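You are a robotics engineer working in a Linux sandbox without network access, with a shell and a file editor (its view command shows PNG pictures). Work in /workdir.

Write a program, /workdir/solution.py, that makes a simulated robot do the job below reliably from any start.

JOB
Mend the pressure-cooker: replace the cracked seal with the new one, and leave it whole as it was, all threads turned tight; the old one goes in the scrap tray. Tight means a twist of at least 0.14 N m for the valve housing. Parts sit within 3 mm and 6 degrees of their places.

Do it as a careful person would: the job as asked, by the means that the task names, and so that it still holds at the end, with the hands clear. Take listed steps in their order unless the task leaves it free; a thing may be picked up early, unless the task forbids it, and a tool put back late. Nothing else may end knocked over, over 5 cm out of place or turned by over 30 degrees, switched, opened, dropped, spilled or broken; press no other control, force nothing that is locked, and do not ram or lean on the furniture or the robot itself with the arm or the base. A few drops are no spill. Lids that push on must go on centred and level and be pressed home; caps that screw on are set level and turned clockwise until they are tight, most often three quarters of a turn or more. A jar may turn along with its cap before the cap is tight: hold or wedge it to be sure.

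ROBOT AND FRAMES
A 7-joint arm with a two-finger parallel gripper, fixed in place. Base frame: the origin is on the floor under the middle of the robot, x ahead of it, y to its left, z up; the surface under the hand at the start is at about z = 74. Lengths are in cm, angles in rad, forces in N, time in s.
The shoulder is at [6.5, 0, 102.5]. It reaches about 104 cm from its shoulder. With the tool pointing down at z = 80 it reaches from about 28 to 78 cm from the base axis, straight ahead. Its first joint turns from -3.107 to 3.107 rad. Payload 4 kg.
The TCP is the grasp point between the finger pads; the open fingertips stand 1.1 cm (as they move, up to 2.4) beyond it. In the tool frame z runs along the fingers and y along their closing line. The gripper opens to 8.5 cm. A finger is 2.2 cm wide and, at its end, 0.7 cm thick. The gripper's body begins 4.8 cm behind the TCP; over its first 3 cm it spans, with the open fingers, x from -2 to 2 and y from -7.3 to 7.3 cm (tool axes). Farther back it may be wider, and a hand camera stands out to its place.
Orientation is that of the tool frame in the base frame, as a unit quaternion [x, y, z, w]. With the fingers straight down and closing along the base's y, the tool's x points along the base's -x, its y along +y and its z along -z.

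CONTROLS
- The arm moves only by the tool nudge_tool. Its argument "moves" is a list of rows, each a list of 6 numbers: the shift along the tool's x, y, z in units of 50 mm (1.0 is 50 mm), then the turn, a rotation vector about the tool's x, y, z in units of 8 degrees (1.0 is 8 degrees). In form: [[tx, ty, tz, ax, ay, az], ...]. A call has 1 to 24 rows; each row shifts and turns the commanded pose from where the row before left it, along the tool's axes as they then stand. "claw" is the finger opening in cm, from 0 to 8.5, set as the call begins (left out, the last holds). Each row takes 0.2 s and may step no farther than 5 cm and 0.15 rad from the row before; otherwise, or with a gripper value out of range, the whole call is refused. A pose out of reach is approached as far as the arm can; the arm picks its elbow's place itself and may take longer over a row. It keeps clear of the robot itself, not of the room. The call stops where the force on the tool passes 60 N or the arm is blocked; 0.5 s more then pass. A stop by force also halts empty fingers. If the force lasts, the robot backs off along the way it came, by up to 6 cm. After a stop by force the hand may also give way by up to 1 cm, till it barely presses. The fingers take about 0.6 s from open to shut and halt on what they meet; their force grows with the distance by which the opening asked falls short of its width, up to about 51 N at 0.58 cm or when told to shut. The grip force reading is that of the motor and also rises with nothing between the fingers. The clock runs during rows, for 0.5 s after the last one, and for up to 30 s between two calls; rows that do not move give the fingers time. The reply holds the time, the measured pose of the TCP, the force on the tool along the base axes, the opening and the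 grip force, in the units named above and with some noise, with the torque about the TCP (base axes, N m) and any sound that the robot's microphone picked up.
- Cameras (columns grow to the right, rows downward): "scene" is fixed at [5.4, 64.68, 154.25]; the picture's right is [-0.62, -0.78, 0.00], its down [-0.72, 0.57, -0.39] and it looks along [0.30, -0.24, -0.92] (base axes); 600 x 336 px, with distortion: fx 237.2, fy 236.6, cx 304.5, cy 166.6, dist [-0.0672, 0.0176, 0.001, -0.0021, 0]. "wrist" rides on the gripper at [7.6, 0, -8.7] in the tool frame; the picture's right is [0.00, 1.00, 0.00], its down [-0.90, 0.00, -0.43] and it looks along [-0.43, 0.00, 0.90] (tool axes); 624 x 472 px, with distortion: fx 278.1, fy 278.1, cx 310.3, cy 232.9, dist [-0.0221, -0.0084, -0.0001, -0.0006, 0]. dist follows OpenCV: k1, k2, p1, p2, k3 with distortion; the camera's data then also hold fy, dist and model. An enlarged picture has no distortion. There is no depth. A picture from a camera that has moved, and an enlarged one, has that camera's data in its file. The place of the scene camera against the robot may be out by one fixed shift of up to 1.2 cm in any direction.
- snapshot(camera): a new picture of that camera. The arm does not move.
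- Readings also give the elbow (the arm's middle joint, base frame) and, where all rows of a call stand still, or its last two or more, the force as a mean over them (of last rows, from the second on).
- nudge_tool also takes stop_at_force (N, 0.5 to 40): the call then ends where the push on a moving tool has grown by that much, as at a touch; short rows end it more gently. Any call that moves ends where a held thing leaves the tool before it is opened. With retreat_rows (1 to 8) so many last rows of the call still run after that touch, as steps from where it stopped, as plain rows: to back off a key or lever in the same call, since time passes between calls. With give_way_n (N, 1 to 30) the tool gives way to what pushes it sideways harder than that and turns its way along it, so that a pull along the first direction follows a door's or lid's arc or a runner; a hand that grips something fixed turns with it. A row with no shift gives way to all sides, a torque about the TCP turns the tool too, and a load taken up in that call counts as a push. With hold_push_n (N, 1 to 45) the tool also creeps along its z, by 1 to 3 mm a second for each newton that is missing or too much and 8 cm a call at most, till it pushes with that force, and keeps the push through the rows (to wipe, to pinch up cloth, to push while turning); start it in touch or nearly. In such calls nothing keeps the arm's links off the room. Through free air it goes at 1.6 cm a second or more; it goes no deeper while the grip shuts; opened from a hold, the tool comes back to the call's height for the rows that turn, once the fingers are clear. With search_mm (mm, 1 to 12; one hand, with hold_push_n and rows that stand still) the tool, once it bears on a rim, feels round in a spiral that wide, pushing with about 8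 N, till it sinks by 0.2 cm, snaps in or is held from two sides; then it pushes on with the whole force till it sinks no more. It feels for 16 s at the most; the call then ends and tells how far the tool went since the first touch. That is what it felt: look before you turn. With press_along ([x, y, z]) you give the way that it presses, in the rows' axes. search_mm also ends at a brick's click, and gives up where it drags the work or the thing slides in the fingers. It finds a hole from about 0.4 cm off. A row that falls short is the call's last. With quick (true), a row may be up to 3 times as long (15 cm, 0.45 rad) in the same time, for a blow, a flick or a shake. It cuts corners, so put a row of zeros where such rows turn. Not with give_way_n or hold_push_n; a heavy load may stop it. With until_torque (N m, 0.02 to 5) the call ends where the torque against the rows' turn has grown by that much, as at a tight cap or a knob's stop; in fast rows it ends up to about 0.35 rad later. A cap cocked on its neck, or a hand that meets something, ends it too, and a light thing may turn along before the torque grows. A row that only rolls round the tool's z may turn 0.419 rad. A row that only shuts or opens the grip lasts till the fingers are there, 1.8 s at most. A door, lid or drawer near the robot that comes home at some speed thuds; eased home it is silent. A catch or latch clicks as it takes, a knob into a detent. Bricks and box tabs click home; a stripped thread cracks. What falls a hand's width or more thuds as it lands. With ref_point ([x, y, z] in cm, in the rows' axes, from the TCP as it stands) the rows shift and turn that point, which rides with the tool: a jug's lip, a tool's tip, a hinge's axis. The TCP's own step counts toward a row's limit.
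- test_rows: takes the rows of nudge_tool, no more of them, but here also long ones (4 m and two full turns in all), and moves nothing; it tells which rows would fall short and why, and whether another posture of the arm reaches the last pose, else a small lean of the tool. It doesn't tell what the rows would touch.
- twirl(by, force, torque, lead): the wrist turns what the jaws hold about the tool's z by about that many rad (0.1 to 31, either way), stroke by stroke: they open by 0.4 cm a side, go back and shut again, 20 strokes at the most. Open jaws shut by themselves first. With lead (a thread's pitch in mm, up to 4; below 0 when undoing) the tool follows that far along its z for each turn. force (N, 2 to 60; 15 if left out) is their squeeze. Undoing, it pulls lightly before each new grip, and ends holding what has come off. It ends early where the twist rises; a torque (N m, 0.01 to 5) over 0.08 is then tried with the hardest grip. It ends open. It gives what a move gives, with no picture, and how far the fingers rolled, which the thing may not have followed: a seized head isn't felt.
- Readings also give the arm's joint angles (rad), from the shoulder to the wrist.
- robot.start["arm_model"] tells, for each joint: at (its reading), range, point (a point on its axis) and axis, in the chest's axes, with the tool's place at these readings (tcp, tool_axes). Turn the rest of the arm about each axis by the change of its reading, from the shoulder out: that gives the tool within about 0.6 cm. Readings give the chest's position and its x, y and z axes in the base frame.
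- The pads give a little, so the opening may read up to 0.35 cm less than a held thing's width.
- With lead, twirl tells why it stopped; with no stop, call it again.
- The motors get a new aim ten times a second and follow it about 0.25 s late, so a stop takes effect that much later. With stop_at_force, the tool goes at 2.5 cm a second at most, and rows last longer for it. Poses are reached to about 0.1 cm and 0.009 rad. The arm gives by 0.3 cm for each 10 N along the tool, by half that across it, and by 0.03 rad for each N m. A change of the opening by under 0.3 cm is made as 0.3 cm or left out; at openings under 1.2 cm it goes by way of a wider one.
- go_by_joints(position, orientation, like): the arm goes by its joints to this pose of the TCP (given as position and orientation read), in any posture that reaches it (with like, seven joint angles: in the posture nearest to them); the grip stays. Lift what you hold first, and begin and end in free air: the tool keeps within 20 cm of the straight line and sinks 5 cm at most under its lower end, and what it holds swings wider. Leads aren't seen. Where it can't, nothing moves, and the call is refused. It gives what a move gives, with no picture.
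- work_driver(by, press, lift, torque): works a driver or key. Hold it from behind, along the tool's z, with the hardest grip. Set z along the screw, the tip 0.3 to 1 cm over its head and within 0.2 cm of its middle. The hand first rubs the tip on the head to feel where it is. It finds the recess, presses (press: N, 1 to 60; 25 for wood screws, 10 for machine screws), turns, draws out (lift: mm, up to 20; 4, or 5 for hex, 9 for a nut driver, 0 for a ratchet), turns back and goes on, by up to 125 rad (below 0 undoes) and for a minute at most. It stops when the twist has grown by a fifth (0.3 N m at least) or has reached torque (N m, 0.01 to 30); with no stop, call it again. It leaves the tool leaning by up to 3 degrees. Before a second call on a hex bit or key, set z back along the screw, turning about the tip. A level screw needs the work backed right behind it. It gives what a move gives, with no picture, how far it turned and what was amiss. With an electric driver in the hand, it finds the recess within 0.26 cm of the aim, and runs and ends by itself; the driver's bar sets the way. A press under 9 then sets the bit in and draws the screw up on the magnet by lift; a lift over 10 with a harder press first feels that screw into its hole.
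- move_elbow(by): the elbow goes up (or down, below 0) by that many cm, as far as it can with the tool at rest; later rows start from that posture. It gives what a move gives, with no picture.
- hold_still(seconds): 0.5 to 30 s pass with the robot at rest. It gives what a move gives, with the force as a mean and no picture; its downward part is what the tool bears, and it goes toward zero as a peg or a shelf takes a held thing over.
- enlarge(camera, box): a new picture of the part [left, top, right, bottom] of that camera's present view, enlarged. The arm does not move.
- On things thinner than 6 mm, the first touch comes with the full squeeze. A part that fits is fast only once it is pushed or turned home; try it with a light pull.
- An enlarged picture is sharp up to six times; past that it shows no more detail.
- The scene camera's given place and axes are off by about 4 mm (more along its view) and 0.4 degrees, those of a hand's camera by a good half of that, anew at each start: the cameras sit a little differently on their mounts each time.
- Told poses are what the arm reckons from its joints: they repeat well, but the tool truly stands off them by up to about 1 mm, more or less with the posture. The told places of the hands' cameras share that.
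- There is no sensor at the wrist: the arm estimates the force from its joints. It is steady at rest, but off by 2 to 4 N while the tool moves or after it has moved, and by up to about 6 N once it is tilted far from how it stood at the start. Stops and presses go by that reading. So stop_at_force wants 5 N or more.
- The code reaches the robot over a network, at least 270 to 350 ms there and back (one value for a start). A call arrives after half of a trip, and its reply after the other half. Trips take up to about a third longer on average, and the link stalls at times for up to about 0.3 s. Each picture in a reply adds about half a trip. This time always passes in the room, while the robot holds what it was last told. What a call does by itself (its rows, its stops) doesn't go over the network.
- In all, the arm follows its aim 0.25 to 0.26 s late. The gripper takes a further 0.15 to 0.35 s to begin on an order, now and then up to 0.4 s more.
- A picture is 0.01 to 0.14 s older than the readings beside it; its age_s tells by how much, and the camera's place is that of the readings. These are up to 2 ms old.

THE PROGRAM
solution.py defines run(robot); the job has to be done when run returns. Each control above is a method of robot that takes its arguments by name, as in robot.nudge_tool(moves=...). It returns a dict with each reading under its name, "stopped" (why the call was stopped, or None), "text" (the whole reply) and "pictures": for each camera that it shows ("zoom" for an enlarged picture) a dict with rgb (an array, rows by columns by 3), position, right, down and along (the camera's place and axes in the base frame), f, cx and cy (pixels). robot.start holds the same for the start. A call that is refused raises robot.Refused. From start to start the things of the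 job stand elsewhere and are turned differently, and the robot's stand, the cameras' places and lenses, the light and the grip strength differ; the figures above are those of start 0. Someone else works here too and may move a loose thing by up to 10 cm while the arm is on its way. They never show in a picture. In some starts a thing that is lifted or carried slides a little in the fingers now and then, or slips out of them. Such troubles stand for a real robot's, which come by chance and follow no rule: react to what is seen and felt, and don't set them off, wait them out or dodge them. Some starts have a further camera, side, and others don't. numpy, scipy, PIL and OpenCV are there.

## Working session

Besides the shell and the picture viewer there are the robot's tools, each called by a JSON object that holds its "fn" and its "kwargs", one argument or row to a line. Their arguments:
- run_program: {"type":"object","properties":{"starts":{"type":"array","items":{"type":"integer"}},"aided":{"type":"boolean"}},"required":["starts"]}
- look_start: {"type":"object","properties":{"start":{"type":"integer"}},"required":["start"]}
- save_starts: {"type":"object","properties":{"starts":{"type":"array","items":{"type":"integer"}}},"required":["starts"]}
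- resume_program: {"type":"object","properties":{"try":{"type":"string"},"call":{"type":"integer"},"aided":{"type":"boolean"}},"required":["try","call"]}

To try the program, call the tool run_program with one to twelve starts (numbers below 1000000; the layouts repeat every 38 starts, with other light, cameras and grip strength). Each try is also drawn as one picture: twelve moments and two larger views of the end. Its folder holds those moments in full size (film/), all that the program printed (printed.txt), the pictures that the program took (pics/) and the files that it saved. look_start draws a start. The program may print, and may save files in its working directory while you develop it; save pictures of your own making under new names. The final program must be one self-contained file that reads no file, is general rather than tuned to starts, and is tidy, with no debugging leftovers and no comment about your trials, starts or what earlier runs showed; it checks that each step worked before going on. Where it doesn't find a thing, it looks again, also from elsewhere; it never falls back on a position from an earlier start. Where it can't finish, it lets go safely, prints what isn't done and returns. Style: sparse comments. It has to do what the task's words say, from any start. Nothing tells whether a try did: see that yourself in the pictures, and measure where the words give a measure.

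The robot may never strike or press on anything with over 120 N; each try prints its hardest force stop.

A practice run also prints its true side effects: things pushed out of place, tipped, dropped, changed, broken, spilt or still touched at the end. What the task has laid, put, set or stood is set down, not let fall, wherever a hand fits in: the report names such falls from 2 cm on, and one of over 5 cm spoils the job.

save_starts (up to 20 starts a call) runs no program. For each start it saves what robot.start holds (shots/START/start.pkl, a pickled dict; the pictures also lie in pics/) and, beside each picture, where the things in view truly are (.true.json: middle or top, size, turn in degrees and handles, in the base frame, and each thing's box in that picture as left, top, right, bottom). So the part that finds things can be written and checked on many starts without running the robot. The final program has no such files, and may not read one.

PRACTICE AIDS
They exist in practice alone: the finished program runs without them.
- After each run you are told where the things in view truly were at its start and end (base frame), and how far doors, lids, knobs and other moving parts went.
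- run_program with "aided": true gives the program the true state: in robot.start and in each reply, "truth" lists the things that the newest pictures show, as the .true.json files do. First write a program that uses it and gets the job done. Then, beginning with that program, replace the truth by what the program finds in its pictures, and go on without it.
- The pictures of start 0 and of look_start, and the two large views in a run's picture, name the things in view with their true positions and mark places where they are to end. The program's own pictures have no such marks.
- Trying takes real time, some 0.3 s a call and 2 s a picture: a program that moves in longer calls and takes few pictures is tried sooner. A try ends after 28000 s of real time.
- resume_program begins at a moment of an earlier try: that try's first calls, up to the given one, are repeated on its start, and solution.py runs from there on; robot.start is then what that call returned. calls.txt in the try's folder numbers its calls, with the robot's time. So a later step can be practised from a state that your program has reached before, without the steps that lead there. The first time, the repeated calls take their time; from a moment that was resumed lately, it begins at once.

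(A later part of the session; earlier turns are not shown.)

{"fn": "run_program", "kwargs": {
  "starts": [100,101,102,103,104,105,106,107,108,109,110,111]
}}

```text
start 100: the program ran to its end; ended at 668 s after 377 calls; force stops 0; side effects: none; picture: runs/036_start100/film.png
truly, at the start (base frame, cm): pressure cooker middle [36.9, 53.4, 81.7], turned 64.0 degrees; new seal middle [49.3, 37.8, 74.4], turned 179.0 degrees; valve plunger middle [34.7, 48.9, 91.1], turned 64.0 degrees; steam hood middle [34.7, 48.9, 89.2], turned 64.0 degrees; cooker scrap top [61.2, 40.1, 74.4], turned -54.0 degrees
truly, at the end (base frame, cm): pressure cooker middle [37.1, 53.2, 81.7], turned 61.0 degrees; new seal middle [34.8, 48.8, 88.6], turned -124.0 degrees; valve plunger middle [34.8, 48.8, 91.1], turned 61.0 degrees; steam hood middle [34.7, 48.8, 89.2], turned 59.0 degrees; cracked seal middle [61.3, 40.2, 74.8], turned 39.0 degrees; cooker scrap top [61.3, 40.1, 74.4], turned -54.0 degrees; scrap tray middle [61.3, 40.1, 75.3], turned -54.0 degrees; leaflet middle [64.1, 74.6, 87.3], turned -51.0 degrees
Trying again: the housing has slipped out.

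start 101: the program ran to its end; ended at 647 s after 356 calls; force stops 0; side effects: none; picture: runs/036_start101/film.png
truly, at the start (base frame, cm): pressure cooker middle [32.5, 66.4, 81.7], turned 64.0 degrees; new seal middle [52.8, 41.7, 74.4], turned -158.0 degrees; valve plunger middle [30.3, 61.9, 91.1], turned 64.0 degrees; steam hood middle [30.3, 61.9, 89.2], turned 64.0 degrees; cooker scrap top [61.9, 54.9, 74.4], turned -65.0 degrees
truly, at the end (base frame, cm): pressure cooker middle [32.4, 66.4, 81.7], turned 64.0 degrees; new seal middle [30.2, 61.9, 88.6], turned -131.0 degrees; valve plunger middle [30.3, 61.9, 91.1], turned 63.0 degrees; steam hood middle [30.3, 61.9, 89.2], turned 65.0 degrees; cracked seal middle [61.9, 55.2, 74.8], turned 43.0 degrees; cooker scrap top [61.9, 54.9, 74.4], turned -65.0 degrees; scrap tray middle [61.9, 54.9, 75.3], turned -65.0 degrees

start 102: the program ran to its end; ended at 986 s after 562 calls; force stops 0; side effects: none; picture: runs/036_start102/film.png
truly, at the start (base frame, cm): pressure cooker middle [68.2, 16.0, 81.7], turned -12.0 degrees; new seal middle [62.3, -11.6, 74.4], turned -28.0 degrees; valve plunger middle [63.3, 17.0, 91.1], turned -12.0 degrees; steam hood middle [63.3, 17.0, 89.2], turned -12.0 degrees; cooker scrap top [78.0, -15.5, 74.4], turned -66.0 degrees
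truly, at the end (base frame, cm): pressure cooker middle [67.7, 15.1, 81.7], turned -20.0 degrees; new seal middle [63.1, 16.8, 88.6], turned -2.0 degrees; valve plunger middle [63.1, 16.8, 91.1], turned -27.0 degrees; steam hood middle [63.0, 16.8, 89.2], turned -12.0 degrees; cracked seal middle [78.2, -15.5, 74.8], turned -52.0 degrees; cooker scrap top [78.1, -15.5, 74.4], turned -66.0 degrees; scrap tray middle [78.1, -15.5, 75.3], turned -66.0 degrees; leaflet middle [103.1, 9.2, 87.3], turned -86.0 degrees
Trying again: the plunger has slipped out.
Trying again: the housing is not seated.

start 103: the program ran to its end; ended at 1018 s after 548 calls; force stops 0; side effects: none; picture: runs/036_start103/film.png
truly, at the start (base frame, cm): pressure cooker middle [66.1, -19.6, 81.7], turned -84.0 degrees; new seal middle [73.7, 14.2, 74.4], turned 57.0 degrees; valve plunger middle [65.6, -14.6, 91.1], turned -84.0 degrees; steam hood middle [65.6, -14.6, 89.2], turned -84.0 degrees; cooker scrap top [60.6, 13.5, 74.4], turned 98.0 degrees; leaflet middle [40.6, -2.8, 87.3], turned 94.0 degrees
truly, at the end (base frame, cm): pressure cooker middle [66.0, -19.6, 81.7], turned -84.0 degrees; valve plunger middle [65.4, -14.6, 91.1], turned -85.0 degrees; steam hood middle [65.4, -14.6, 89.2], turned -85.0 degrees; cracked seal middle [60.6, 13.6, 74.8], turned -56.0 degrees; cooker scrap top [60.6, 13.5, 74.4], turned 98.0 degrees; scrap tray middle [60.6, 13.5, 75.3], turned 98.0 degrees; leaflet middle [40.6, -2.8, 87.3], turned 94.0 degrees
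Trying again: the housing is not seated.

start 104: the program ran to its end; ended at 645 s after 347 calls; force stops 0; side effects: none; picture: runs/036_start104/film.png
truly, at the start (base frame, cm): pressure cooker middle [33.6, 57.2, 81.7], turned 110.0 degrees; new seal middle [48.8, 36.7, 74.4], turned -83.0 degrees; valve plunger middle [35.3, 52.5, 91.1], turned 110.0 degrees; steam hood middle [35.3, 52.5, 89.2], turned 110.0 degrees; cooker scrap top [64.5, 33.7, 74.4], turned -60.0 degrees
truly, at the end (base frame, cm): pressure cooker middle [33.4, 56.9, 81.7], turned 108.0 degrees; valve plunger middle [34.9, 52.2, 91.1], turned 109.0 degrees; steam hood middle [34.9, 52.2, 89.2], turned 110.0 degrees; cracked seal middle [64.5, 33.9, 74.8], turned 78.0 degrees; cooker scrap top [64.6, 33.7, 74.4], turned -60.0 degrees; scrap tray middle [64.6, 33.7, 75.3], turned -60.0 degrees

start 105: the program ran to its end; ended at 649 s after 352 calls; force stops 0; side effects: none; picture: runs/036_start105/film.png
truly, at the start (base frame, cm): pressure cooker middle [68.9, -15.4, 81.7], turned 7.0 degrees; new seal middle [49.8, -43.4, 74.4], turned 122.0 degrees; steam hood middle [64.0, -16.1, 89.2], turned 7.0 degrees; cooker scrap top [60.0, -48.7, 74.4], turned -135.0 degrees
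truly, at the end (base frame, cm): pressure cooker middle [68.8, -15.4, 81.7], turned 7.0 degrees; new seal middle [63.9, -16.0, 88.6], turned 154.0 degrees; valve plunger middle [63.9, -16.0, 91.1], turned 7.0 degrees; steam hood middle [63.9, -16.0, 89.2], turned 9.0 degrees; cracked seal middle [59.9, -48.7, 74.8], turned -19.0 degrees; cooker scrap top [60.0, -48.8, 74.4], turned -135.0 degrees; scrap tray middle [60.0, -48.8, 75.3], turned -135.0 degrees; leaflet middle [93.8, -38.9, 87.3], turned -131.0 degrees

start 106: the program ran to its end; ended at 658 s after 355 calls; force stops 0; side effects: none; picture: runs/036_start106/film.png
truly, at the start (base frame, cm): pressure cooker middle [24.3, 67.6, 81.7], turned 110.0 degrees; new seal middle [36.6, 43.7, 74.4], turned -113.0 degrees; valve plunger middle [26.0, 62.9, 91.1], turned 110.0 degrees; steam hood middle [26.0, 62.9, 89.2], turned 110.0 degrees; cooker scrap top [51.1, 49.1, 74.4], turned -11.0 degrees; scrap tray middle [51.1, 49.1, 75.3], turned -11.0 degrees
truly, at the end (base frame, cm): pressure cooker middle [24.6, 67.7, 81.7], turned 106.0 degrees; valve plunger middle [25.9, 62.9, 91.1], turned 106.0 degrees; steam hood middle [25.9, 62.9, 89.2], turned 110.0 degrees; cracked seal middle [51.1, 49.1, 74.8], turned 84.0 degrees; cooker scrap top [51.1, 49.1, 74.4], turned -11.0 degrees; scrap tray middle [51.1, 49.1, 75.3], turned -11.0 degrees; leaflet middle [54.2, 83.7, 87.3], turned -36.0 degrees

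start 107: the program ran to its end; ended at 651 s after 353 calls; force stops 0; side effects: none; picture: runs/036_start107/film.png
truly, at the start (base frame, cm): pressure cooker middle [33.8, 62.0, 81.7], turned 63.0 degrees; new seal middle [50.5, 49.7, 74.4], turned 172.0 degrees; valve plunger middle [31.5, 57.6, 91.1], turned 63.0 degrees; steam hood middle [31.5, 57.6, 89.2], turned 63.0 degrees; cooker scrap top [70.9, 49.3, 74.4], turned -33.0 degrees
truly, at the end (base frame, cm): pressure cooker middle [33.7, 61.8, 81.7], turned 62.0 degrees; steam hood middle [31.4, 57.3, 89.2], turned 64.0 degrees; cracked seal middle [71.1, 49.3, 74.8], turned 36.0 degrees; cooker scrap top [70.9, 49.3, 74.4], turned -33.0 degrees; scrap tray middle [70.9, 49.3, 75.3], turned -33.0 degrees

start 108: the program ran to its end; ended at 468 s after 218 calls; force stops 0; side effects: none; picture: runs/036_start108/film.png
truly, at the start (base frame, cm): pressure cooker middle [29.2, 67.2, 81.7], turned 120.0 degrees; new seal middle [38.5, 39.5, 74.4], turned 156.0 degrees; valve plunger middle [31.7, 62.9, 91.1], turned 120.0 degrees; steam hood middle [31.7, 62.9, 89.2], turned 120.0 degrees; cooker scrap top [51.3, 42.3, 74.4], turned -50.0 degrees
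truly, at the end (base frame, cm): pressure cooker middle [29.1, 67.2, 81.8], turned 120.0 degrees; new seal middle [38.5, 39.5, 74.4], turned 156.0 degrees; valve plunger middle [33.6, 29.9, 76.0], turned 99.0 degrees; valve housing middle [49.6, 43.8, 76.4], turned -156.0 degrees; steam hood middle [24.6, 38.0, 76.6], turned 116.0 degrees; cracked seal middle [47.6, 32.9, 74.4], turned 90.0 degrees; cooker scrap top [51.2, 42.4, 74.4], turned -50.0 degrees; scrap tray middle [51.2, 42.4, 75.3], turned -50.0 degrees
Trying again: the arm met something.
Trying again: the arm met something.
Trying again: the arm met something.
Trying again: the arm met something.
Trying again: the arm met something.
Trying again: the arm met something.
Trying again: the arm met something.
Stopped: the arm met something.
Not done: the cracked seal is not in the scrap tray.
Not done: the new seal has not been fitted.
Not done: the plunger has not been fitted.
Not done: the housing has not been fitted.
Not done: the hood has not been fitted.

start 109: the program ran to its end; ended at 620 s after 353 calls; force stops 0; side effects: none; picture: runs/036_start109/film.png
truly, at the start (base frame, cm): pressure cooker middle [56.1, -36.7, 81.7], turned 5.0 degrees; new seal middle [19.6, -57.6, 74.4], turned 150.0 degrees; steam hood middle [51.2, -37.1, 89.2], turned 5.0 degrees; cooker scrap top [35.3, -61.8, 74.4], turned -93.0 degrees
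truly, at the end (base frame, cm): pressure cooker middle [56.1, -36.4, 81.7], turned 5.0 degrees; new seal middle [51.1, -36.8, 88.6], turned -173.0 degrees; valve plunger middle [51.2, -36.8, 91.1], turned 4.0 degrees; steam hood middle [51.1, -36.8, 89.2], turned 6.0 degrees; cracked seal middle [35.5, -61.8, 74.8], turned -21.0 degrees; cooker scrap top [35.3, -61.9, 74.4], turned -93.0 degrees; scrap tray middle [35.3, -61.9, 75.3], turned -93.0 degrees
Trying again: the housing has slipped out.

start 110: the program ran to its end; ended at 643 s after 348 calls; force stops 0; side effects: none; picture: runs/036_start110/film.png
truly, at the start (base frame, cm): pressure cooker middle [44.5, -45.2, 81.7], turned 39.0 degrees; new seal middle [15.7, -67.5, 74.4], turned 121.0 degrees; steam hood middle [40.6, -48.3, 89.2], turned 39.0 degrees; cooker scrap top [25.1, -63.9, 74.4], turned 137.0 degrees
truly, at the end (base frame, cm): pressure cooker middle [44.4, -44.8, 81.7], turned 38.0 degrees; new seal middle [40.5, -47.9, 88.6], turned 151.0 degrees; valve plunger middle [40.6, -47.9, 91.1], turned 39.0 degrees; steam hood middle [40.5, -47.9, 89.2], turned 43.0 degrees; cracked seal middle [25.2, -64.1, 74.8], turned 20.0 degrees; cooker scrap top [25.1, -63.9, 74.4], turned 137.0 degrees; scrap tray middle [25.1, -63.9, 75.3], turned 137.0 degrees; leaflet middle [58.5, -68.8, 87.3], turned -138.0 degrees

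start 111: the program ran to its end; ended at 654 s after 357 calls; force stops 0; side effects: none; picture: runs/036_start111/film.png
truly, at the start (base frame, cm): pressure cooker middle [38.8, 59.0, 81.7], turned 113.0 degrees; new seal middle [54.6, 27.1, 74.4], turned -167.0 degrees; valve plunger middle [40.7, 54.4, 91.1], turned 113.0 degrees; steam hood middle [40.7, 54.4, 89.2], turned 113.0 degrees; cooker scrap top [62.9, 37.3, 74.4], turned -48.0 degrees
truly, at the end (base frame, cm): pressure cooker middle [38.7, 58.9, 81.7], turned 112.0 degrees; valve plunger middle [40.5, 54.2, 91.1], turned 113.0 degrees; steam hood middle [40.6, 54.2, 89.2], turned 112.0 degrees; cracked seal middle [62.9, 37.3, 74.8], turned 88.0 degrees; cooker scrap top [63.0, 37.3, 74.4], turned -48.0 degrees; scrap tray middle [63.0, 37.3, 75.3], turned -48.0 degrees; leaflet middle [78.2, 64.2, 87.3], turned -37.0 degrees
```

```bash
cd /workdir; ls runs/036_start108; tail -40 runs/036_start108/calls.txt | cut -c1-260; ls runs/036_start108/pics | tail -8
```

```text
calls.txt
film
film.png
pics
printed.txt
solution.py
179 364.5 s nudge_tool
180 364.9 s snapshot
181 366.7 s nudge_tool
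182 375.1 s nudge_tool
183 377.0 s nudge_tool
184 379.8 s nudge_tool
185 381.3 s nudge_tool
186 381.6 s snapshot
187 383.3 s nudge_tool
188 391.5 s nudge_tool
189 393.4 s nudge_tool
190 396.1 s nudge_tool
191 397.8 s nudge_tool
192 398.1 s snapshot
193 399.9 s nudge_tool
194 408.1 s nudge_tool
195 410.0 s nudge_tool
196 412.7 s nudge_tool
197 414.3 s nudge_tool
198 414.6 s snapshot
199 416.0 s nudge_tool
200 417.4 s nudge_tool
201 425.7 s nudge_tool
202 427.6 s nudge_tool
203 430.2 s nudge_tool
204 431.8 s nudge_tool
205 432.2 s snapshot
206 433.8 s nudge_tool
207 442.1 s nudge_tool
208 443.9 s nudge_tool
209 446.6 s nudge_tool
210 448.3 s nudge_tool
211 456.4 s nudge_tool
212 456.8 s enlarge
213 458.9 s nudge_tool
214 460.9 s nudge_tool
215 461.3 s enlarge
216 463.2 s nudge_tool
217 464.9 s nudge_tool
218 468.0 s nudge_tool
236_wrist.json
236_wrist.png
244_wrist.json
244_wrist.png
252_zoom.json
252_zoom.png
255_zoom.json
255_zoom.png
```

View /workdir/runs/036_start108/film.png

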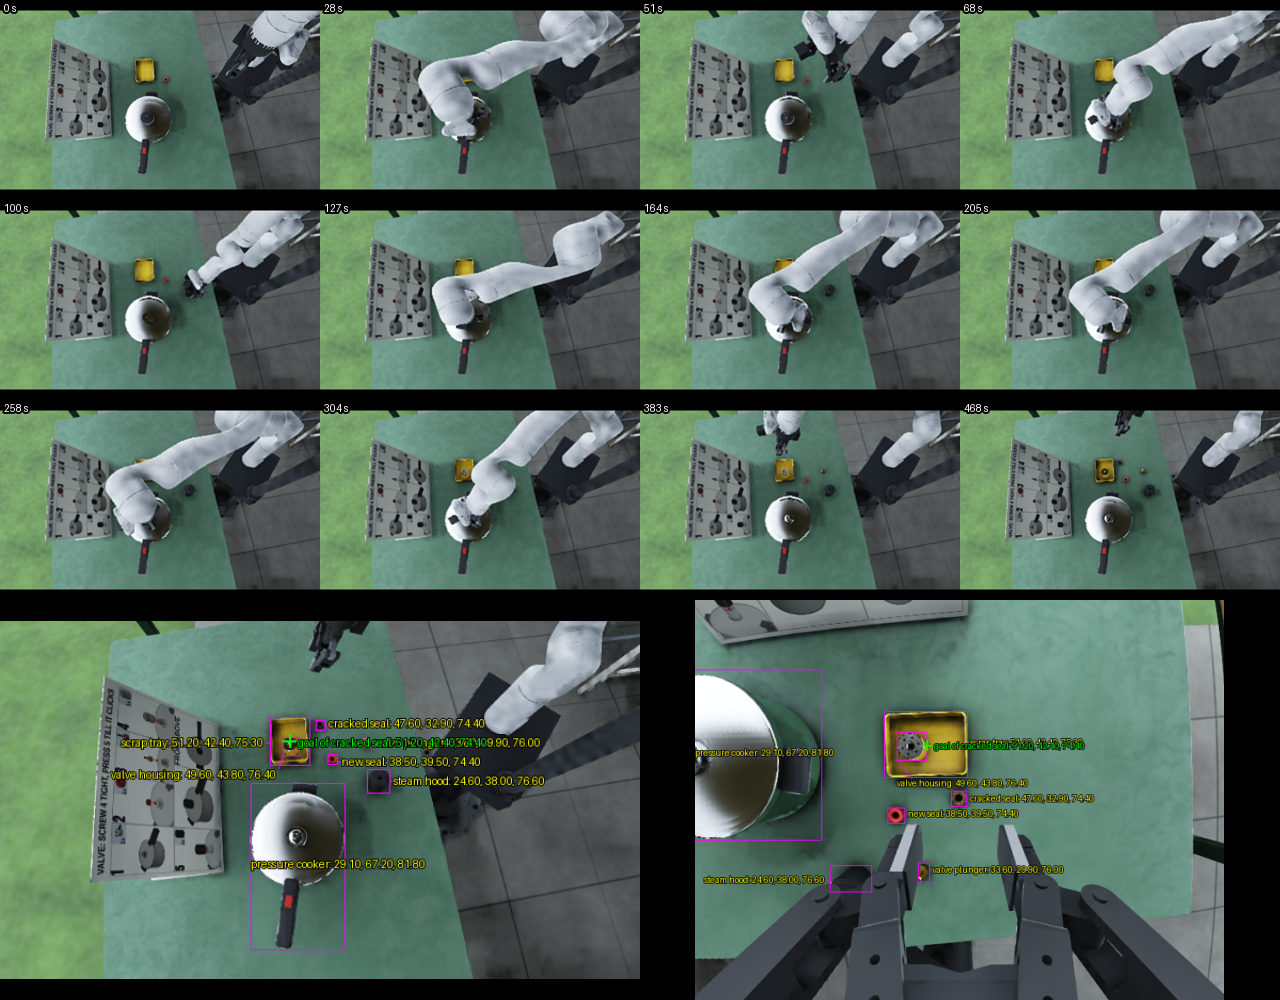

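```bash
cd /workdir/dev; cat job.py
```

```text
class Mender:
    def __init__(self, robot):
        self.arm = Arm(robot)
        self.eyes, self.room = Eyes(self.arm), Room()
        self.valve = self.tray = None
        self.stack = [OLD_SEAL, PLUNGER, HOUSING, HOOD]    # what is seated on the valve
        self.places = {}                                   # where the parts were last
        self.bad_spots, self.bad_grips = [], []
        self.undone = 0.0                                  # how far the housing has been turned back
        self.scrapped = self.shaken = False

    def work(self):
        self.persist(3, self.find_cooker)
        self.persist(4, self.calibrate)
        self.places[NEW_SEAL] = self.persist(2, self.search, NEW_SEAL)
        while self.stack:
            part = self.stack.pop()
            self.places[part] = Pose(at(self.valve, part.seat))
            self.persist(8, self.clear_away, part)
        self.scrapped = True
        for _ in range(8):
            if len(self.stack) < len(FITTING_ORDER):
                self.persist(9, self.fit_next)
        self.persist(4, self.check_scrap)

    def persist(self, tries, step, *args):
        for left in range(tries, 0, -1):
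            try:
                if left < tries:
                    self.back_off()
                return step(*args)
            except Trouble as trouble:
                if left == 1:
                    raise
                print(f"Trying again: {trouble}.")

    def back_off(self):
        arm, self.shaken = self.arm, True
        if arm.hold:
            hold, arm.hold = arm.hold, None
            self.places[hold.part] = Pose(self.ground(arm.p))
            arm.nudge([STILL] * 5)
            if arm.holding():
                arm.hold = hold
        elif arm.holding():
            arm.grip(min(arm.gap + 1.5, 8.5))
        arm.rise(self.carry_height())

    def let_go(self):
        """Leave nothing in the hand, and the hand clear of everything."""
        self.back_off()
        if self.arm.hold:
            self.put_down(self.free_spot())
        self.arm.rise(104)

    # The work place

    def ground(self, p):
        r = apart(p, self.valve)
        if r < 10.7:
            return at(p, np.interp(r, *LID_PROFILE))
        inside = self.tray and cv2.pointPolygonTest(self.tray.corners, (float(p[0]), float(p[1])), False) > 0
        return at(p, TRAY_FLOOR if inside else TABLE)

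    def on_valve(self, part, pose):
        middle = part.middle(pose)
        return apart(middle, self.valve) < 0.3 + 0.55 * part.shape.radius and middle[2] > SPIGOT_FOOT

    def others(self, part):
        """The other loose parts and their poses."""
        return [(other, pose) for other, pose in self.places.items() if other is not part and other not in self.stack]

    def occupied(self, points):
        """Which of these points may be inside the table, the cooker or another fixture."""
        away, z = apart(points, self.valve), points[..., 2]
        by_handles = (away < 28) & (z > LID_RIM - 4) & (z < SPIGOT_TOP)
        borne = by_handles | self.room.covered(points)
        cooker = (away < 12) & (z < np.interp(away, *LID_PROFILE)) | (away < 3.5) & (z < CLEAR - 1.5)
        return (z < TABLE) | cooker | (away > 12) & (z < TALLEST) & borne & ~self.room.free(points)

    def crowding(self, p, R, opening, part, pose):
        """How many points of the open hand may meet something on its way in; those in the pot count fivefold."""
        tip = tip_reach(opening)
        fingers = [(x, side * (opening / 2 + out), tip - back) for x in (-1.3, 1.3) for side in (-1, 1)
                   for out, back in ((1.1, 1.3), (1.5, 3.0), (3.0, 4.5))]
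        way = np.array([np.zeros(3), standoff(R), standoff(R) + 6 * UP])
        points = p + np.r_[fingers, HAND] @ R.T + way[:, None]
        beside = apart(points, part.middle(pose)) > part.shape.radius + 0.7
        met = self.occupied(points) & (beside | (apart(points, self.valve) < 12))
        for other, place in self.others(part):
            met |= np.linalg.norm(points - other.middle(place), axis=-1) < max(1.3 * other.shape.radius, 2.0) + 0.7
        in_pot = (apart(points, self.valve) < 10.7) & (points[..., 2] < LID_RIM)
        return (met + 4 * in_pot).max(0).sum()

    def free_spot(self):
        """A roomy place on the table for the held part, near the cooker and in easy reach."""
        arm, part = self.arm, self.arm.hold.part
        cells = at(self.valve, TABLE) + grid(70, 1.0)
        free = self.room.free(cells)
        for other, pose in self.others(part):
            free &= apart(cells, other.middle(pose)) > other.shape.radius
        room, cells = ndimage.distance_transform_edt(free).ravel(), cells.reshape(-1, 3)
        away, reach = apart(cells, self.valve), apart(cells, arm.shoulder)
        short = [9.5 - room, 0.3 * (26 - away), reach - 64, 39 - reach, 30 * (np.abs(arm.bearing(cells)) - SIDE)]
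        short += [0.15 * (16 - self.room.inland(cells)), *(8 - apart(cells, spot) for spot in self.bad_spots)]
        cost = away + 10 * np.maximum(short, 0).sum(0) + 1000 * (room < 4)
        lean, lacking = part.stance(arm.hold.axis)
        if lacking or not -0.1 < lean < 0.5:
            # Turning a part over takes the whole range of lean, which the arm has at only one distance.
            lane = np.abs(reach - 53.5) < 0.5
            cost[lane] += [10 * sum(self.crowding(cell + 3 * UP, arm.facing(cell, 0, lean), 7.0, part, Pose(cell))
                                    for lean in LEANS) - 900 for cell in cells[lane]]
        return cells[cost.argmin()]

    # Moving about

    def carry_height(self):
        arm = self.arm
        return CLEAR - (arm.hold.lowest(arm.R) if arm.hold else -2.4)

    def overhead(self, bearing, reach=52, height=114):
        """High above the table, in the arm's usual posture."""
        arm = self.arm
        arm.rise(TALLEST + 3)
        if abs(arm.bearing(arm.p)) > SIDE:
            p = at(arm.shoulder + apart(arm.p, arm.shoulder) * heading(0.9 * np.sign(arm.p[1])), arm.p[2])
            arm.swing_to(p, arm.lean_out(p, arm.facing(p)))
        p = at(arm.shoulder + reach * heading(np.clip(bearing, -SIDE, SIDE)), height)
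        arm.swing_to(p, arm.lean_out(p, arm.facing(p, lean=0.25)))

    def hop(self, p, R, gently=False, **options):
        """Up, across over whatever is in the way, and down."""
        arm = self.arm
        if apart(arm.p, p) > 1.5 or turned(arm.R, R) > 0.4:
            if arm.twisted:
                self.overhead(0.9 * arm.bearing(p))
            height = self.carry_height()
            way = np.linspace(at(arm.p, CLEAR), at(p, CLEAR), 12)[:, None] + circle(6, 8)
            if self.occupied(way).sum() > 6:
                height += TALLEST - CLEAR
            above = at(p, max(p[2], height))
            arm.rise(height)
            arm.travel(above, arm.lean_out(above, R), **options)
        if gently:
            options["stop_at_force"] = 12
        if np.linalg.norm(arm.p - p) > 0.4 or turned(arm.R, R) > 0.02 or options:
            arm.travel(p, R, **options)

    def over_valve(self, roll=0.0, **options):
        arm, p = self.arm, at(self.valve, 96.5)
        arm.rise(p[2])
        self.hop(p, arm.lean_out(p, arm.facing(p, roll), STRETCH + 0.7), **options)
        arm.nudge([STILL])

    def hover(self, grip):
        self.bad_grips.append(grip)
        self.hop(grip.p + standoff(grip.R), grip.R, gently=True, claw=grip.opening)
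        self.bad_grips.pop()
        self.arm.nudge([STILL])

    # Looking

    def survey(self, bearing, reach, height):
        """Look down on the table from high up. Returns the picture, and whether the cooker is in it."""
        arm = self.arm
        self.overhead(bearing, reach, height)
        arm.nudge([STILL], **({} if arm.hold else {"claw": 8.5}))
        view = self.eyes.picture()
        lid = spot_lid([view], arm.shoulder)
        if lid.score > 0.55 and (self.valve is None or apart(lid.foot, self.valve) > 1.5):
            self.valve = at(refine(view, LID, lid, leeway(0.3), grains=(0.3,)).foot, 0)
        tray, whole = spot_tray(view)
        if whole or not self.tray:
            self.tray = tray
        self.room.add(view, arm.p if self.valve is None else self.valve)
        return view, lid.score > 0.55

    def survey_round(self, near):
        bearing = np.clip(self.arm.bearing(near), 0.05 - SIDE, SIDE - 0.05)
        for aside, reach, height in ((0, 52, 114), (-0.45, 52, 114), (0.45, 52, 114), (0, 76, 108), (0, 40, 112),
                                     (-0.9, 52, 114), (0.9, 52, 114)):
            if abs(bearing + aside) < SIDE:
                yield self.survey(bearing + aside, reach, height)

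    def find_cooker(self):
        cameras = self.arm.robot.start["pictures"]
        fixed = [View(self.arm.call("snapshot", camera=name)["pictures"][name]) for name in cameras if name != "wrist"]
        near = spot_lid(fixed, self.arm.shoulder).foot if self.valve is None else self.valve
        if not any(found for _, found in self.survey_round(near)):
            raise Trouble("the cooker is not to be seen")
        for view in fixed:
            self.room.add(view, self.valve)

    def calibrate(self):
        """Find the camera's true place on the hand from three views of the hood."""
        equations, seen = [], []
        self.eyes.shift = np.zeros(3)
        for roll in (-1.9, 1.9, 0.0):
            guess = Pose(at(self.valve, HOOD.seat))
            self.over_valve(roll)
            view = self.eyes.zoom(HOOD.shape.hull(guess, 1.8))
            rough = best_fit(view, HOOD.shape, [Pose(guess.foot + z * UP) for z in (0, -0.4, 0.4)], 1.6,
                             leeway(0.15, 0.2))
            pose = refine(view, HOOD.shape, rough, leeway(0.05, 0.1), grains=(0.04, 0.02))
            if pose.score < GOOD:
                self.find_cooker()
                raise Trouble("the hood is not where it seemed")
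            equations.append(np.hstack([-view.R, np.eye(3)[:, :2]]))
            seen.append(pose.foot - HOOD.seat * UP)
            if len(seen) == 1:
                self.valve = at(pose.foot, 0)
        equations, seen = np.vstack(equations), np.concatenate(seen)
        solution = np.linalg.lstsq(equations, seen, rcond=None)[0]
        if np.abs(equations @ solution - seen).max() > 0.15:
            raise Trouble("the views of the hood disagree")
        self.eyes.shift, self.valve = solution[:3], at(solution[3:], 0)

    def hide_behind_valve(self, view, middle):
        below = valve_shape(self.stack)
        view.blockers.append(lambda points: below.holds(Pose(at(middle, SPIGOT_FOOT)), points))

    @staticmethod
    def genuine(view, part, pose, least=GOOD):
        """A good fit, and for a seal the right colour."""
        if part.shape is RING and pose.score > least:
            points = RING.skin().outline(pose, view, 1500)[0]
            if len(points) < 10:
                return False
            red, green, _ = np.median(view.colours(points), 0)
            return green < 0.9 * red and (green < 0.55 * red) == (part is NEW_SEAL)
        return pose.score > least - 0.1 * (part.shape.glossy and abs(pose.axis[2]) < 0.5)

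    def examine(self, part, guesses, span, slack, least=GOOD):
        """The part's pose in a close picture, or None if it is not there."""
        view = self.eyes.zoom(np.concatenate([part.shape.hull(guess, span) for guess in guesses]))
        if self.on_valve(part, guesses[0]):
            self.hide_behind_valve(view, self.valve)
        pose = best_fit(view, part.shape, guesses, span, slack)
        afloat = part.shape.hull(pose)[:, 2].min() - self.ground(part.middle(pose))[2]
        borne = self.on_valve(part, pose) or abs(afloat) < 1.2
        return pose if borne and self.genuine(view, part, pose, least) else None

    def examine_place(self, part, place, span):
        """Look for the part about this place, in any attitude."""
        if apart(place, self.valve) < 2.0:
            half, axes = part.shape.height / 2, [UP, *(unit(UP + lean) for lean in circle(0.35, 6))]
            guesses = [Pose(at(self.valve, z + half) - half * axis, axis)
                       for z in np.arange(part.seat, part.seat + 2.5, 0.6) for axis in axes]
        else:
            guesses = part.rests(self.ground(place), circle(1.0, 20))
        return self.examine(part, guesses, span, leeway(0.15, 0.2, 0.08, 0.1))

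    def examine_seated(self, part, span):
        """Fit the whole valve with this part on it. Returns the part's own pose, or None if it is not there."""
        shape, guess = valve_shape([*self.stack, part]), Pose(at(self.valve, SPIGOT_FOOT))
        view = self.eyes.zoom(shape.hull(guess, span))
        middle = at(best_fit(view, shape, [guess], span, leeway(0.1)).foot, 0)
        self.hide_behind_valve(view, middle)
        seated = Pose(at(middle, part.seat))
        tight = refine(view, part.shape, seated, leeway(0.025), (0.03, 0.02))
        loose = refine(view, part.shape, seated, leeway(0.05, 0.15, 0.03), (0.05, 0.03, 0.02))
        near = loose.tilt < 0.1 and np.abs(part.middle(loose) - part.middle(seated)).max() < 0.26
        if self.genuine(view, part, loose, GOOD - 0.08) and (near or tight.score > loose.score - 0.05):
            self.valve = middle
            return seated
        return None

    def at_rest(self, part, pose):
        """The exact pose of a part that seems to rest on its seat, the table or the tray's floor, else None."""
        if self.on_valve(part, pose):
            return Pose(at(self.valve, part.seat)) if pose.tilt < 0.1 and abs(pose.foot[2] - part.seat) < 0.2 else None
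        middle = part.middle(pose)
        floor = self.ground(middle)[2]
        rest = part.nearest_rest(pose, floor)
        level = floor < LID_RIM and abs(part.middle(rest)[2] - middle[2]) < 1.2
        return rest if level and rest.axis @ pose.axis > 0.95 else None

    def review(self, part, pose, sure):
        """Look again at a part, either to learn its pose exactly or just to see that it is still there."""
        rest = self.at_rest(part, pose)
        span, least = (0.6, GOOD - 0.12) if sure else (1.5, GOOD)
        if rest and self.on_valve(part, rest):
            return self.examine_seated(part, span)
        guesses = [rest or pose]
        if part in (HOUSING, HOOD) and not (sure or self.on_valve(part, pose)):
            guesses.append(guesses[0].flipped(part.shape.height))
        yaw = 0.08 if abs(pose.axis[2]) < 0.8 else 0.0
        slack = leeway(0.1, yaw=yaw) if rest else leeway(0.1, 0.15, 0.06, yaw)
        return self.examine(part, guesses, span, slack, least)

    def search(self, part, mistaken=()):
        """Look for a part on the table, in the tray and on the cooker, from one side after another."""
        near = self.places[part].foot if part in self.places else self.valve
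        known = [other.shape.hull(pose, 0.5) for other, pose in self.others(part)]
        taken = [*mistaken, *(hull.mean(0) for hull in known)]
        for view, _ in self.survey_round(near):
< truncated lines 299-358 >
...= None
                if not any(self.tray for _ in self.survey_round(self.valve)):
                    break
            self.hop(*self.eyes.vantage(self.tray.middle, 32))
            self.tray, whole = spot_tray(self.eyes.picture())
            if whole:
                return self.tray.middle
        raise Trouble("the scrap tray is not to be seen")

    def in_tray(self, pose):
        if OLD_SEAL.middle(pose)[2] > TRAY_FLOOR + 1.8:
            return False
        around = at(pose.foot, TRAY_FLOOR) + circle(2.2)
        hue, colour, _ = self.eyes.zoom(around).hues(around).T
        return np.mean((np.abs(hue - 26) < 10) & (colour > 90)) > 0.6

    # Taking and putting

    def grasp(self, part, pose):
        """The best grip: one with room for the hand, from which the part can be stood up."""
        arm, mounted = self.arm, self.on_valve(part, pose)
        rolls, leans = np.arange(-6, 7) * 0.4, np.linspace(*LEANS, 33)
        if mounted:
            rolls, leans = [0.0], np.arange(0, 0.7, 0.02)
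        elif abs(pose.axis[2]) < 0.8:
            along = direction(pose.axis) - arm.bearing(pose.foot)
            rolls = [roll for roll in wrap(along + np.arange(4) * np.pi / 2) if abs(roll) < 2.7]
        above_valve, options = at(self.valve, CLEAR + 2.7), []
        for roll in rolls:
            for lean in leans:
                R = arm.facing(pose.foot, roll, lean)
                later, lacking = part.stance(pose.axis @ R)
                ready = not lacking and -0.3 < later < 0.7 and arm.reaches(
                    above_valve, arm.facing(above_valve, 0, later), STRETCH + 0.7)
                cost = 10 * abs(roll) + 20 * abs(lean) + 3 * min(turned(R, arm.R), 1) + 30 * (not ready)
                options.append((cost + 75 * lacking + 80 * abs(later - np.clip(later, *LEANS)), R, ready))
        # Pulling upward far out takes more than the shoulder has, unless the hand leans outward.
        limit = 60 if mounted and part not in (PLUNGER, HOUSING) else STRETCH
        support = part.seat if mounted else self.ground(part.middle(pose))[2]
        best, least = None, np.inf
        for cost, R, ready in sorted(options, key=lambda option: option[0]):
            if cost >= least:
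                break
            p, width = part.pinch(pose, R, support, 0.5 if mounted else 1.1)
            if arm.reaches(p, R, limit) and arm.reaches(p + standoff(R), R, STRETCH + 0.7):
                opening = max(part.opening, width + 1.6)
                crowding = 0 if mounted else self.crowding(p, R, opening, part, pose)
                failures = sum(apart(bad.p, p) < 3 and turned(bad.R, R) < 0.5 for bad in self.bad_grips)
                cost += 12 * crowding + 60 * failures * (not mounted)
                if cost < least:
                    best, least = Grip(p, R, width, opening, ready), cost
        if not best:
            raise Trouble(f"the {part.name} is out of reach")
        return best

    def follow(self):
        """Make sure of the held part, and of how it sits in the fingers."""
        arm = self.arm
        if not arm.holding():
            raise Trouble(f"the {arm.hold.part.name} has slipped out")
        return arm.hold.follow()

    def check_hold(self):
        """A slide can be allowed for only while it is small, or the part lies along the fingers."""
        hold = self.arm.hold
        if not self.follow() or np.linalg.norm(hold.slide) > np.interp(abs(hold.axis[0]), (0.03, 0.15), (1.1, 0.25)):
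            raise Trouble(f"the {hold.part.name} has shifted in the fingers")

    def reach_round(self, part, pose, grip):
        """Bring the open fingers round a part and see that it is still there."""
        arm = self.arm
        if self.on_valve(part, pose):
            self.hop(at(grip.p, arm.p[2]), grip.R)
        elif turned(arm.R, grip.R) > 0.1 or apart(arm.p - standoff(grip.R), grip.p) > 0.5:
            self.hover(grip)
        if not arm.line(grip.p, grip.R, step=0.5, stop_at_force=12)["stopped"]:
            arm.settle(grip.p, grip.R, 0.1)
        elif np.linalg.norm(arm.p - grip.p) > 0.5:
            raise Trouble(f"something is in the way of the {part.name}")
        seen = self.review(part, pose, sure=True)
        if not seen or seen.axis @ pose.axis < 0.9:
            raise Trouble(f"the {part.name} is not between the fingers")
        if apart(seen.foot, pose.foot) > 0.15:
            arm.settle(arm.p + at(seen.foot - pose.foot, 0), grip.R, 0.1)
        self.places[part] = seen
        return seen

    def close(self, part, width, claw):
        arm, opening = self.arm, min(self.arm.gap, 8.5)
        arm.grip(claw)
        if not arm.holding() or abs(arm.gap - width) > 0.45:
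            arm.grip(opening)
            raise Trouble(f"the fingers missed the {part.name}")

    def pull(self, **options):
        """Draw the held part up off the valve. If it is still fast, go back down and return False."""
        arm = self.arm
        start, burden = arm.p, arm.burden()
        way = 2.5 if arm.hold.part.shape is RING else 1.5
        fast = arm.line(start + way * UP, step=0.15, **options)["stopped"] or arm.burden() > burden + 9
        self.follow()
        if not fast and arm.p[2] - start[2] - arm.hold.slide[2] > 0.7:
            return True
        arm.line(start + max(arm.hold.slide[2], 0) * UP, step=0.3, stop_at_force=30)
        arm.hold = None
        return False

    def take(self, part, pose):
        arm, mounted, grip = self.arm, self.on_valve(part, pose), self.grasp(part, pose)
        self.bad_grips.append(grip)
        pose = self.reach_round(part, pose, grip)
        if mounted and part is HOUSING:
            self.unscrew()
        else:
            self.close(part, grip.width, min(part.claw, 1.9) if mounted else part.claw)
            arm.hold = Hold(part, pose, self.eyes)
            if mounted and not self.pull():
                raise Trouble(f"the {part.name} does not come off")
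        self.bad_grips.pop()
        arm.rise(self.carry_height() if mounted else arm.p[2] + 3)
        self.follow()

    def carrying_to(self, foot):
        """The tool pose that stands the held part upright with its foot here."""
        arm = self.arm
        R = arm.facing(foot, lean=arm.hold.part.stance(arm.hold.axis)[0])
        return foot - arm.hold.pose(np.zeros(3), R).foot, R

    def lower(self, height):
        """Let the held part down till it bears. Returns how far above that height it is then."""
        arm, hold = self.arm, self.arm.hold
        for _ in range(2):
            arm.line(at(arm.p, height - 0.8 - hold.lowest(arm.R)), step=0.3, stop_at_force=6)
            self.follow()
            above = arm.p[2] + hold.lowest(arm.R) - height
            if above < 0.3:
                break
        return above

    def release(self, rise):
        arm, hold = self.arm, self.arm.hold
        self.places[hold.part], arm.hold = hold.pose(arm.p, arm.R), None
        arm.grip(arm.gap + 1.6)
        arm.rise(arm.p[2] + rise)

    def put_down(self, spot, leans=LEANS):
        arm, hold, part = self.arm, self.arm.hold, self.arm.hold.part
        R = arm.facing(spot, hold.endwise * np.pi / 2, np.clip(part.stance(hold.axis)[0], *leans))
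        R = arm.lean_out(spot + 6 * UP, R)
        p = at(spot - part.middle(hold.pose(np.zeros(3), R)), spot[2] - hold.lowest(R))
        self.hop(p + 3 * UP, R, gently=True)
        self.follow()
        arm.line(at(p, spot[2] + 0.7 - hold.lowest(R)), R, step=0.5, stop_at_force=10)
        above = self.lower(spot[2])
        # Bearing equally high at two spots, it has slid down unseen and does stand on the table.
        if above > 1.9 and abs(above - hold.bore_at) > 0.4:
            hold.bore_at = above
            self.bad_spots.append(spot)
            raise Trouble(f"the {part.name} met something above the table")
        self.release(6)
        self.places[part] = part.nearest_rest(self.places[part], spot[2])

    def clear_away(self, part):
        """Bring the cracked seal into the tray, or another part to stand ready on the table, from wherever it is."""
        for _ in range(6):
            if self.arm.hold and part is OLD_SEAL:
                self.put_down(self.sight_tray(), (0.0, 0.5))
            elif self.arm.hold:
                self.put_down(self.free_spot())
            pose = self.find(part)
            if part is OLD_SEAL and self.in_tray(pose):
                return pose
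            standing = pose.tilt < 0.1 and pose.foot[2] < TRAY_FLOOR + 0.3
            if part is not OLD_SEAL and standing and self.grasp(part, pose).ready:
                return pose
            self.take(part, pose)
        raise Trouble(f"the {part.name} does not stay where it is put")

    def check_scrap(self):
        if not self.arm.hold:
            self.hop(*self.eyes.vantage(self.places[OLD_SEAL].foot, 34))
            pose = self.examine(OLD_SEAL, [self.places[OLD_SEAL]], 2.0, leeway(0.1, 0.1))
            if pose and self.in_tray(pose):
                return
        self.scrapped = False
        self.clear_away(OLD_SEAL)
        self.scrapped = True

    # The valve

    def regrip(self, roll):
        """Open, swing the wrist back, and take the housing again."""
        arm = self.arm
        arm.grip(5.2)
        arm.roll(arm.roll_now() - roll)
        arm.settle(at(self.valve, 90.4), arm.facing(self.valve, roll))
        self.close(HOUSING, HOUSING.width, 0.0)

    def lift_housing(self):
        self.arm.hold = Hold(HOUSING, Pose(at(self.valve, THREAD_START + 0.05)), self.eyes)
        return self.pull(stop_at_force=7)

    def unscrew(self):
        arm = self.arm
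        for _ in range(12):
            loose = self.undone > THREAD
            self.regrip(0.9 * loose - STROKE / 2)
            if loose:
                if self.lift_housing():
                    return
                # Turned back from the very end of its thread, it would take the cooker along.
                arm.roll(0.9, 0.12, until_torque=0.3)
            arm.roll(arm.roll_now() - STROKE / 2, lead=1.5 * PITCH)
            self.undone += STROKE
            if self.undone > THREAD - 1 and self.lift_housing():
                return
        raise Trouble("the housing does not come undone")

    def screw(self):
        """Turn the housing till the twist rises, and again rises at once."""
        arm, angle, stops = self.arm, 0.0, 0
        self.regrip(STROKE / 2)
        while angle < 30 and stops < (2 if angle > THREAD - 1.5 else 4):
            if arm.roll_now() < 0.7 - STROKE / 2:
                self.regrip(STROKE / 2)
            before, near_end = arm.roll_now(), angle > 13
            reply = arm.roll(min(before + STROKE / 2, 2.8 if near_end else STROKE), 0.12 if near_end else 0.24,
                             PITCH, until_torque=0.3)
            gained = max(before - arm.roll_now(), 0.02)
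            angle += gained
            stops = (stops + 1 if gained < 0.3 else 1) if reply["stopped"] else 0
        arm.grip(HOUSING.opening)
        if angle >= 30:
            raise Trouble("the housing does not get tight")
        if angle <= THREAD - 1.5:
            raise Trouble("the housing jams on its thread")

    def press(self, gap, top, force):
        """Push straight down with the fingertips. Returns the height at which they came to bear."""
        arm = self.arm
        p = at(self.valve, top + tip_reach(gap) + 0.35)
        R = arm.lean_out(p, arm.facing(p), STRETCH + 0.9)
        arm.line(p + 0.5 * UP, R, claw=gap)
        arm.settle(p, R)
        for push in (12, force):
            # The arm gives way outward under load; pressing a little inward makes up for it.
            arm.nudge([STILL] * 8, hold_push_n=push, press_along=[-0.15, 0.0, 1.0])
        height = arm.p[2] - tip_reach(gap)
        arm.rise(96)
        return height

    def offer(self, part, rest):
        """Carry the held part to the valve and let it down to where it rests by itself."""
        arm, top = self.arm, SPIGOT_FOOT + valve_shape(self.stack).height
        self.check_hold()
        self.sight_valve(max(top + 1.5, 92.5))
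        for height in (top + 1.5, top + 0.4):
            self.check_hold()
            p, R = self.carrying_to(at(self.valve, height))
            arm.line(p, R)
        arm.settle(p, R, 0.05)
        if part is NEW_SEAL:
            self.follow()
            arm.line(self.carrying_to(at(self.valve, rest))[0], R, stop_at_force=8)
        elif self.lower(rest) > (0.6 if part is HOOD else 0.35):
            raise Trouble(f"the {part.name} does not go down onto the valve")

    def seat_seal(self):
        self.release(3)
        perched = self.examine(NEW_SEAL, [Pose(at(self.valve, SPIGOT_TOP - 0.25))], 0.5, leeway(0.1, 0.2, 0.1))
        if not perched or perched.tilt > 0.3 or apart(NEW_SEAL.middle(perched), self.valve) > 0.5:
            raise Trouble("the new seal does not sit on the spigot")
        top = perched.point(RING.height)[2] + perched.tilt
        if not any(self.press(1.5, top, 42) < NEW_SEAL.seat + 1.2 for _ in range(2)):
            raise Trouble("the new seal does not go home")

    def seat_hood(self):
        self.release(5)
        self.arm.heard = ""
        for force in (42, 45):
            self.press(3.0, HOOD.seat + HOOD.shape.height + 0.2, force)
            if "snap" in self.arm.heard:
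                return
        raise Trouble("the hood did not click")

    def confirm(self, part):
        """Count the part as fitted if it is seen on its seat."""
        self.over_valve(claw=max(part.opening, 5.0))
        if not self.examine_seated(part, 1.5):
            raise Trouble(f"the {part.name} is not seated")
        self.stack.append(part)

    def fit_next(self):
        part = FITTING_ORDER[len(self.stack)]
        pose = self.clear_away(part)
        if self.shaken and part is HOUSING:
            # The plunger only rests on its seat, so a mishap may have knocked it off.
            self.confirm(self.stack.pop())
            pose = self.find(part)
        self.shaken = False
        self.take(part, pose)
        self.offer(part, {NEW_SEAL: SPIGOT_TOP - 0.15, HOUSING: THREAD_START}.get(part, part.seat))
        if part is NEW_SEAL:
            self.seat_seal()
        elif part is PLUNGER:
            self.release(3)
        elif part is HOUSING:
            self.arm.hold, self.places[part] = None, Pose(at(self.valve, part.seat))
            self.screw()
        else:
            self.seat_hood()
        self.confirm(part)
        self.shaken = False


def run(robot):
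    mender = Mender(robot)
    for step in (mender.work, lambda: mender.persist(4, mender.let_go)):
        try:
            step()
        except Exception as trouble:
            print(f"Stopped: {trouble}.")
    if not mender.scrapped:
        print("Not done: the cracked seal is not in the scrap tray.")
    for part in FITTING_ORDER:
        if part not in mender.stack:
            print(f"Not done: the {part.name} has not been fitted.")
```

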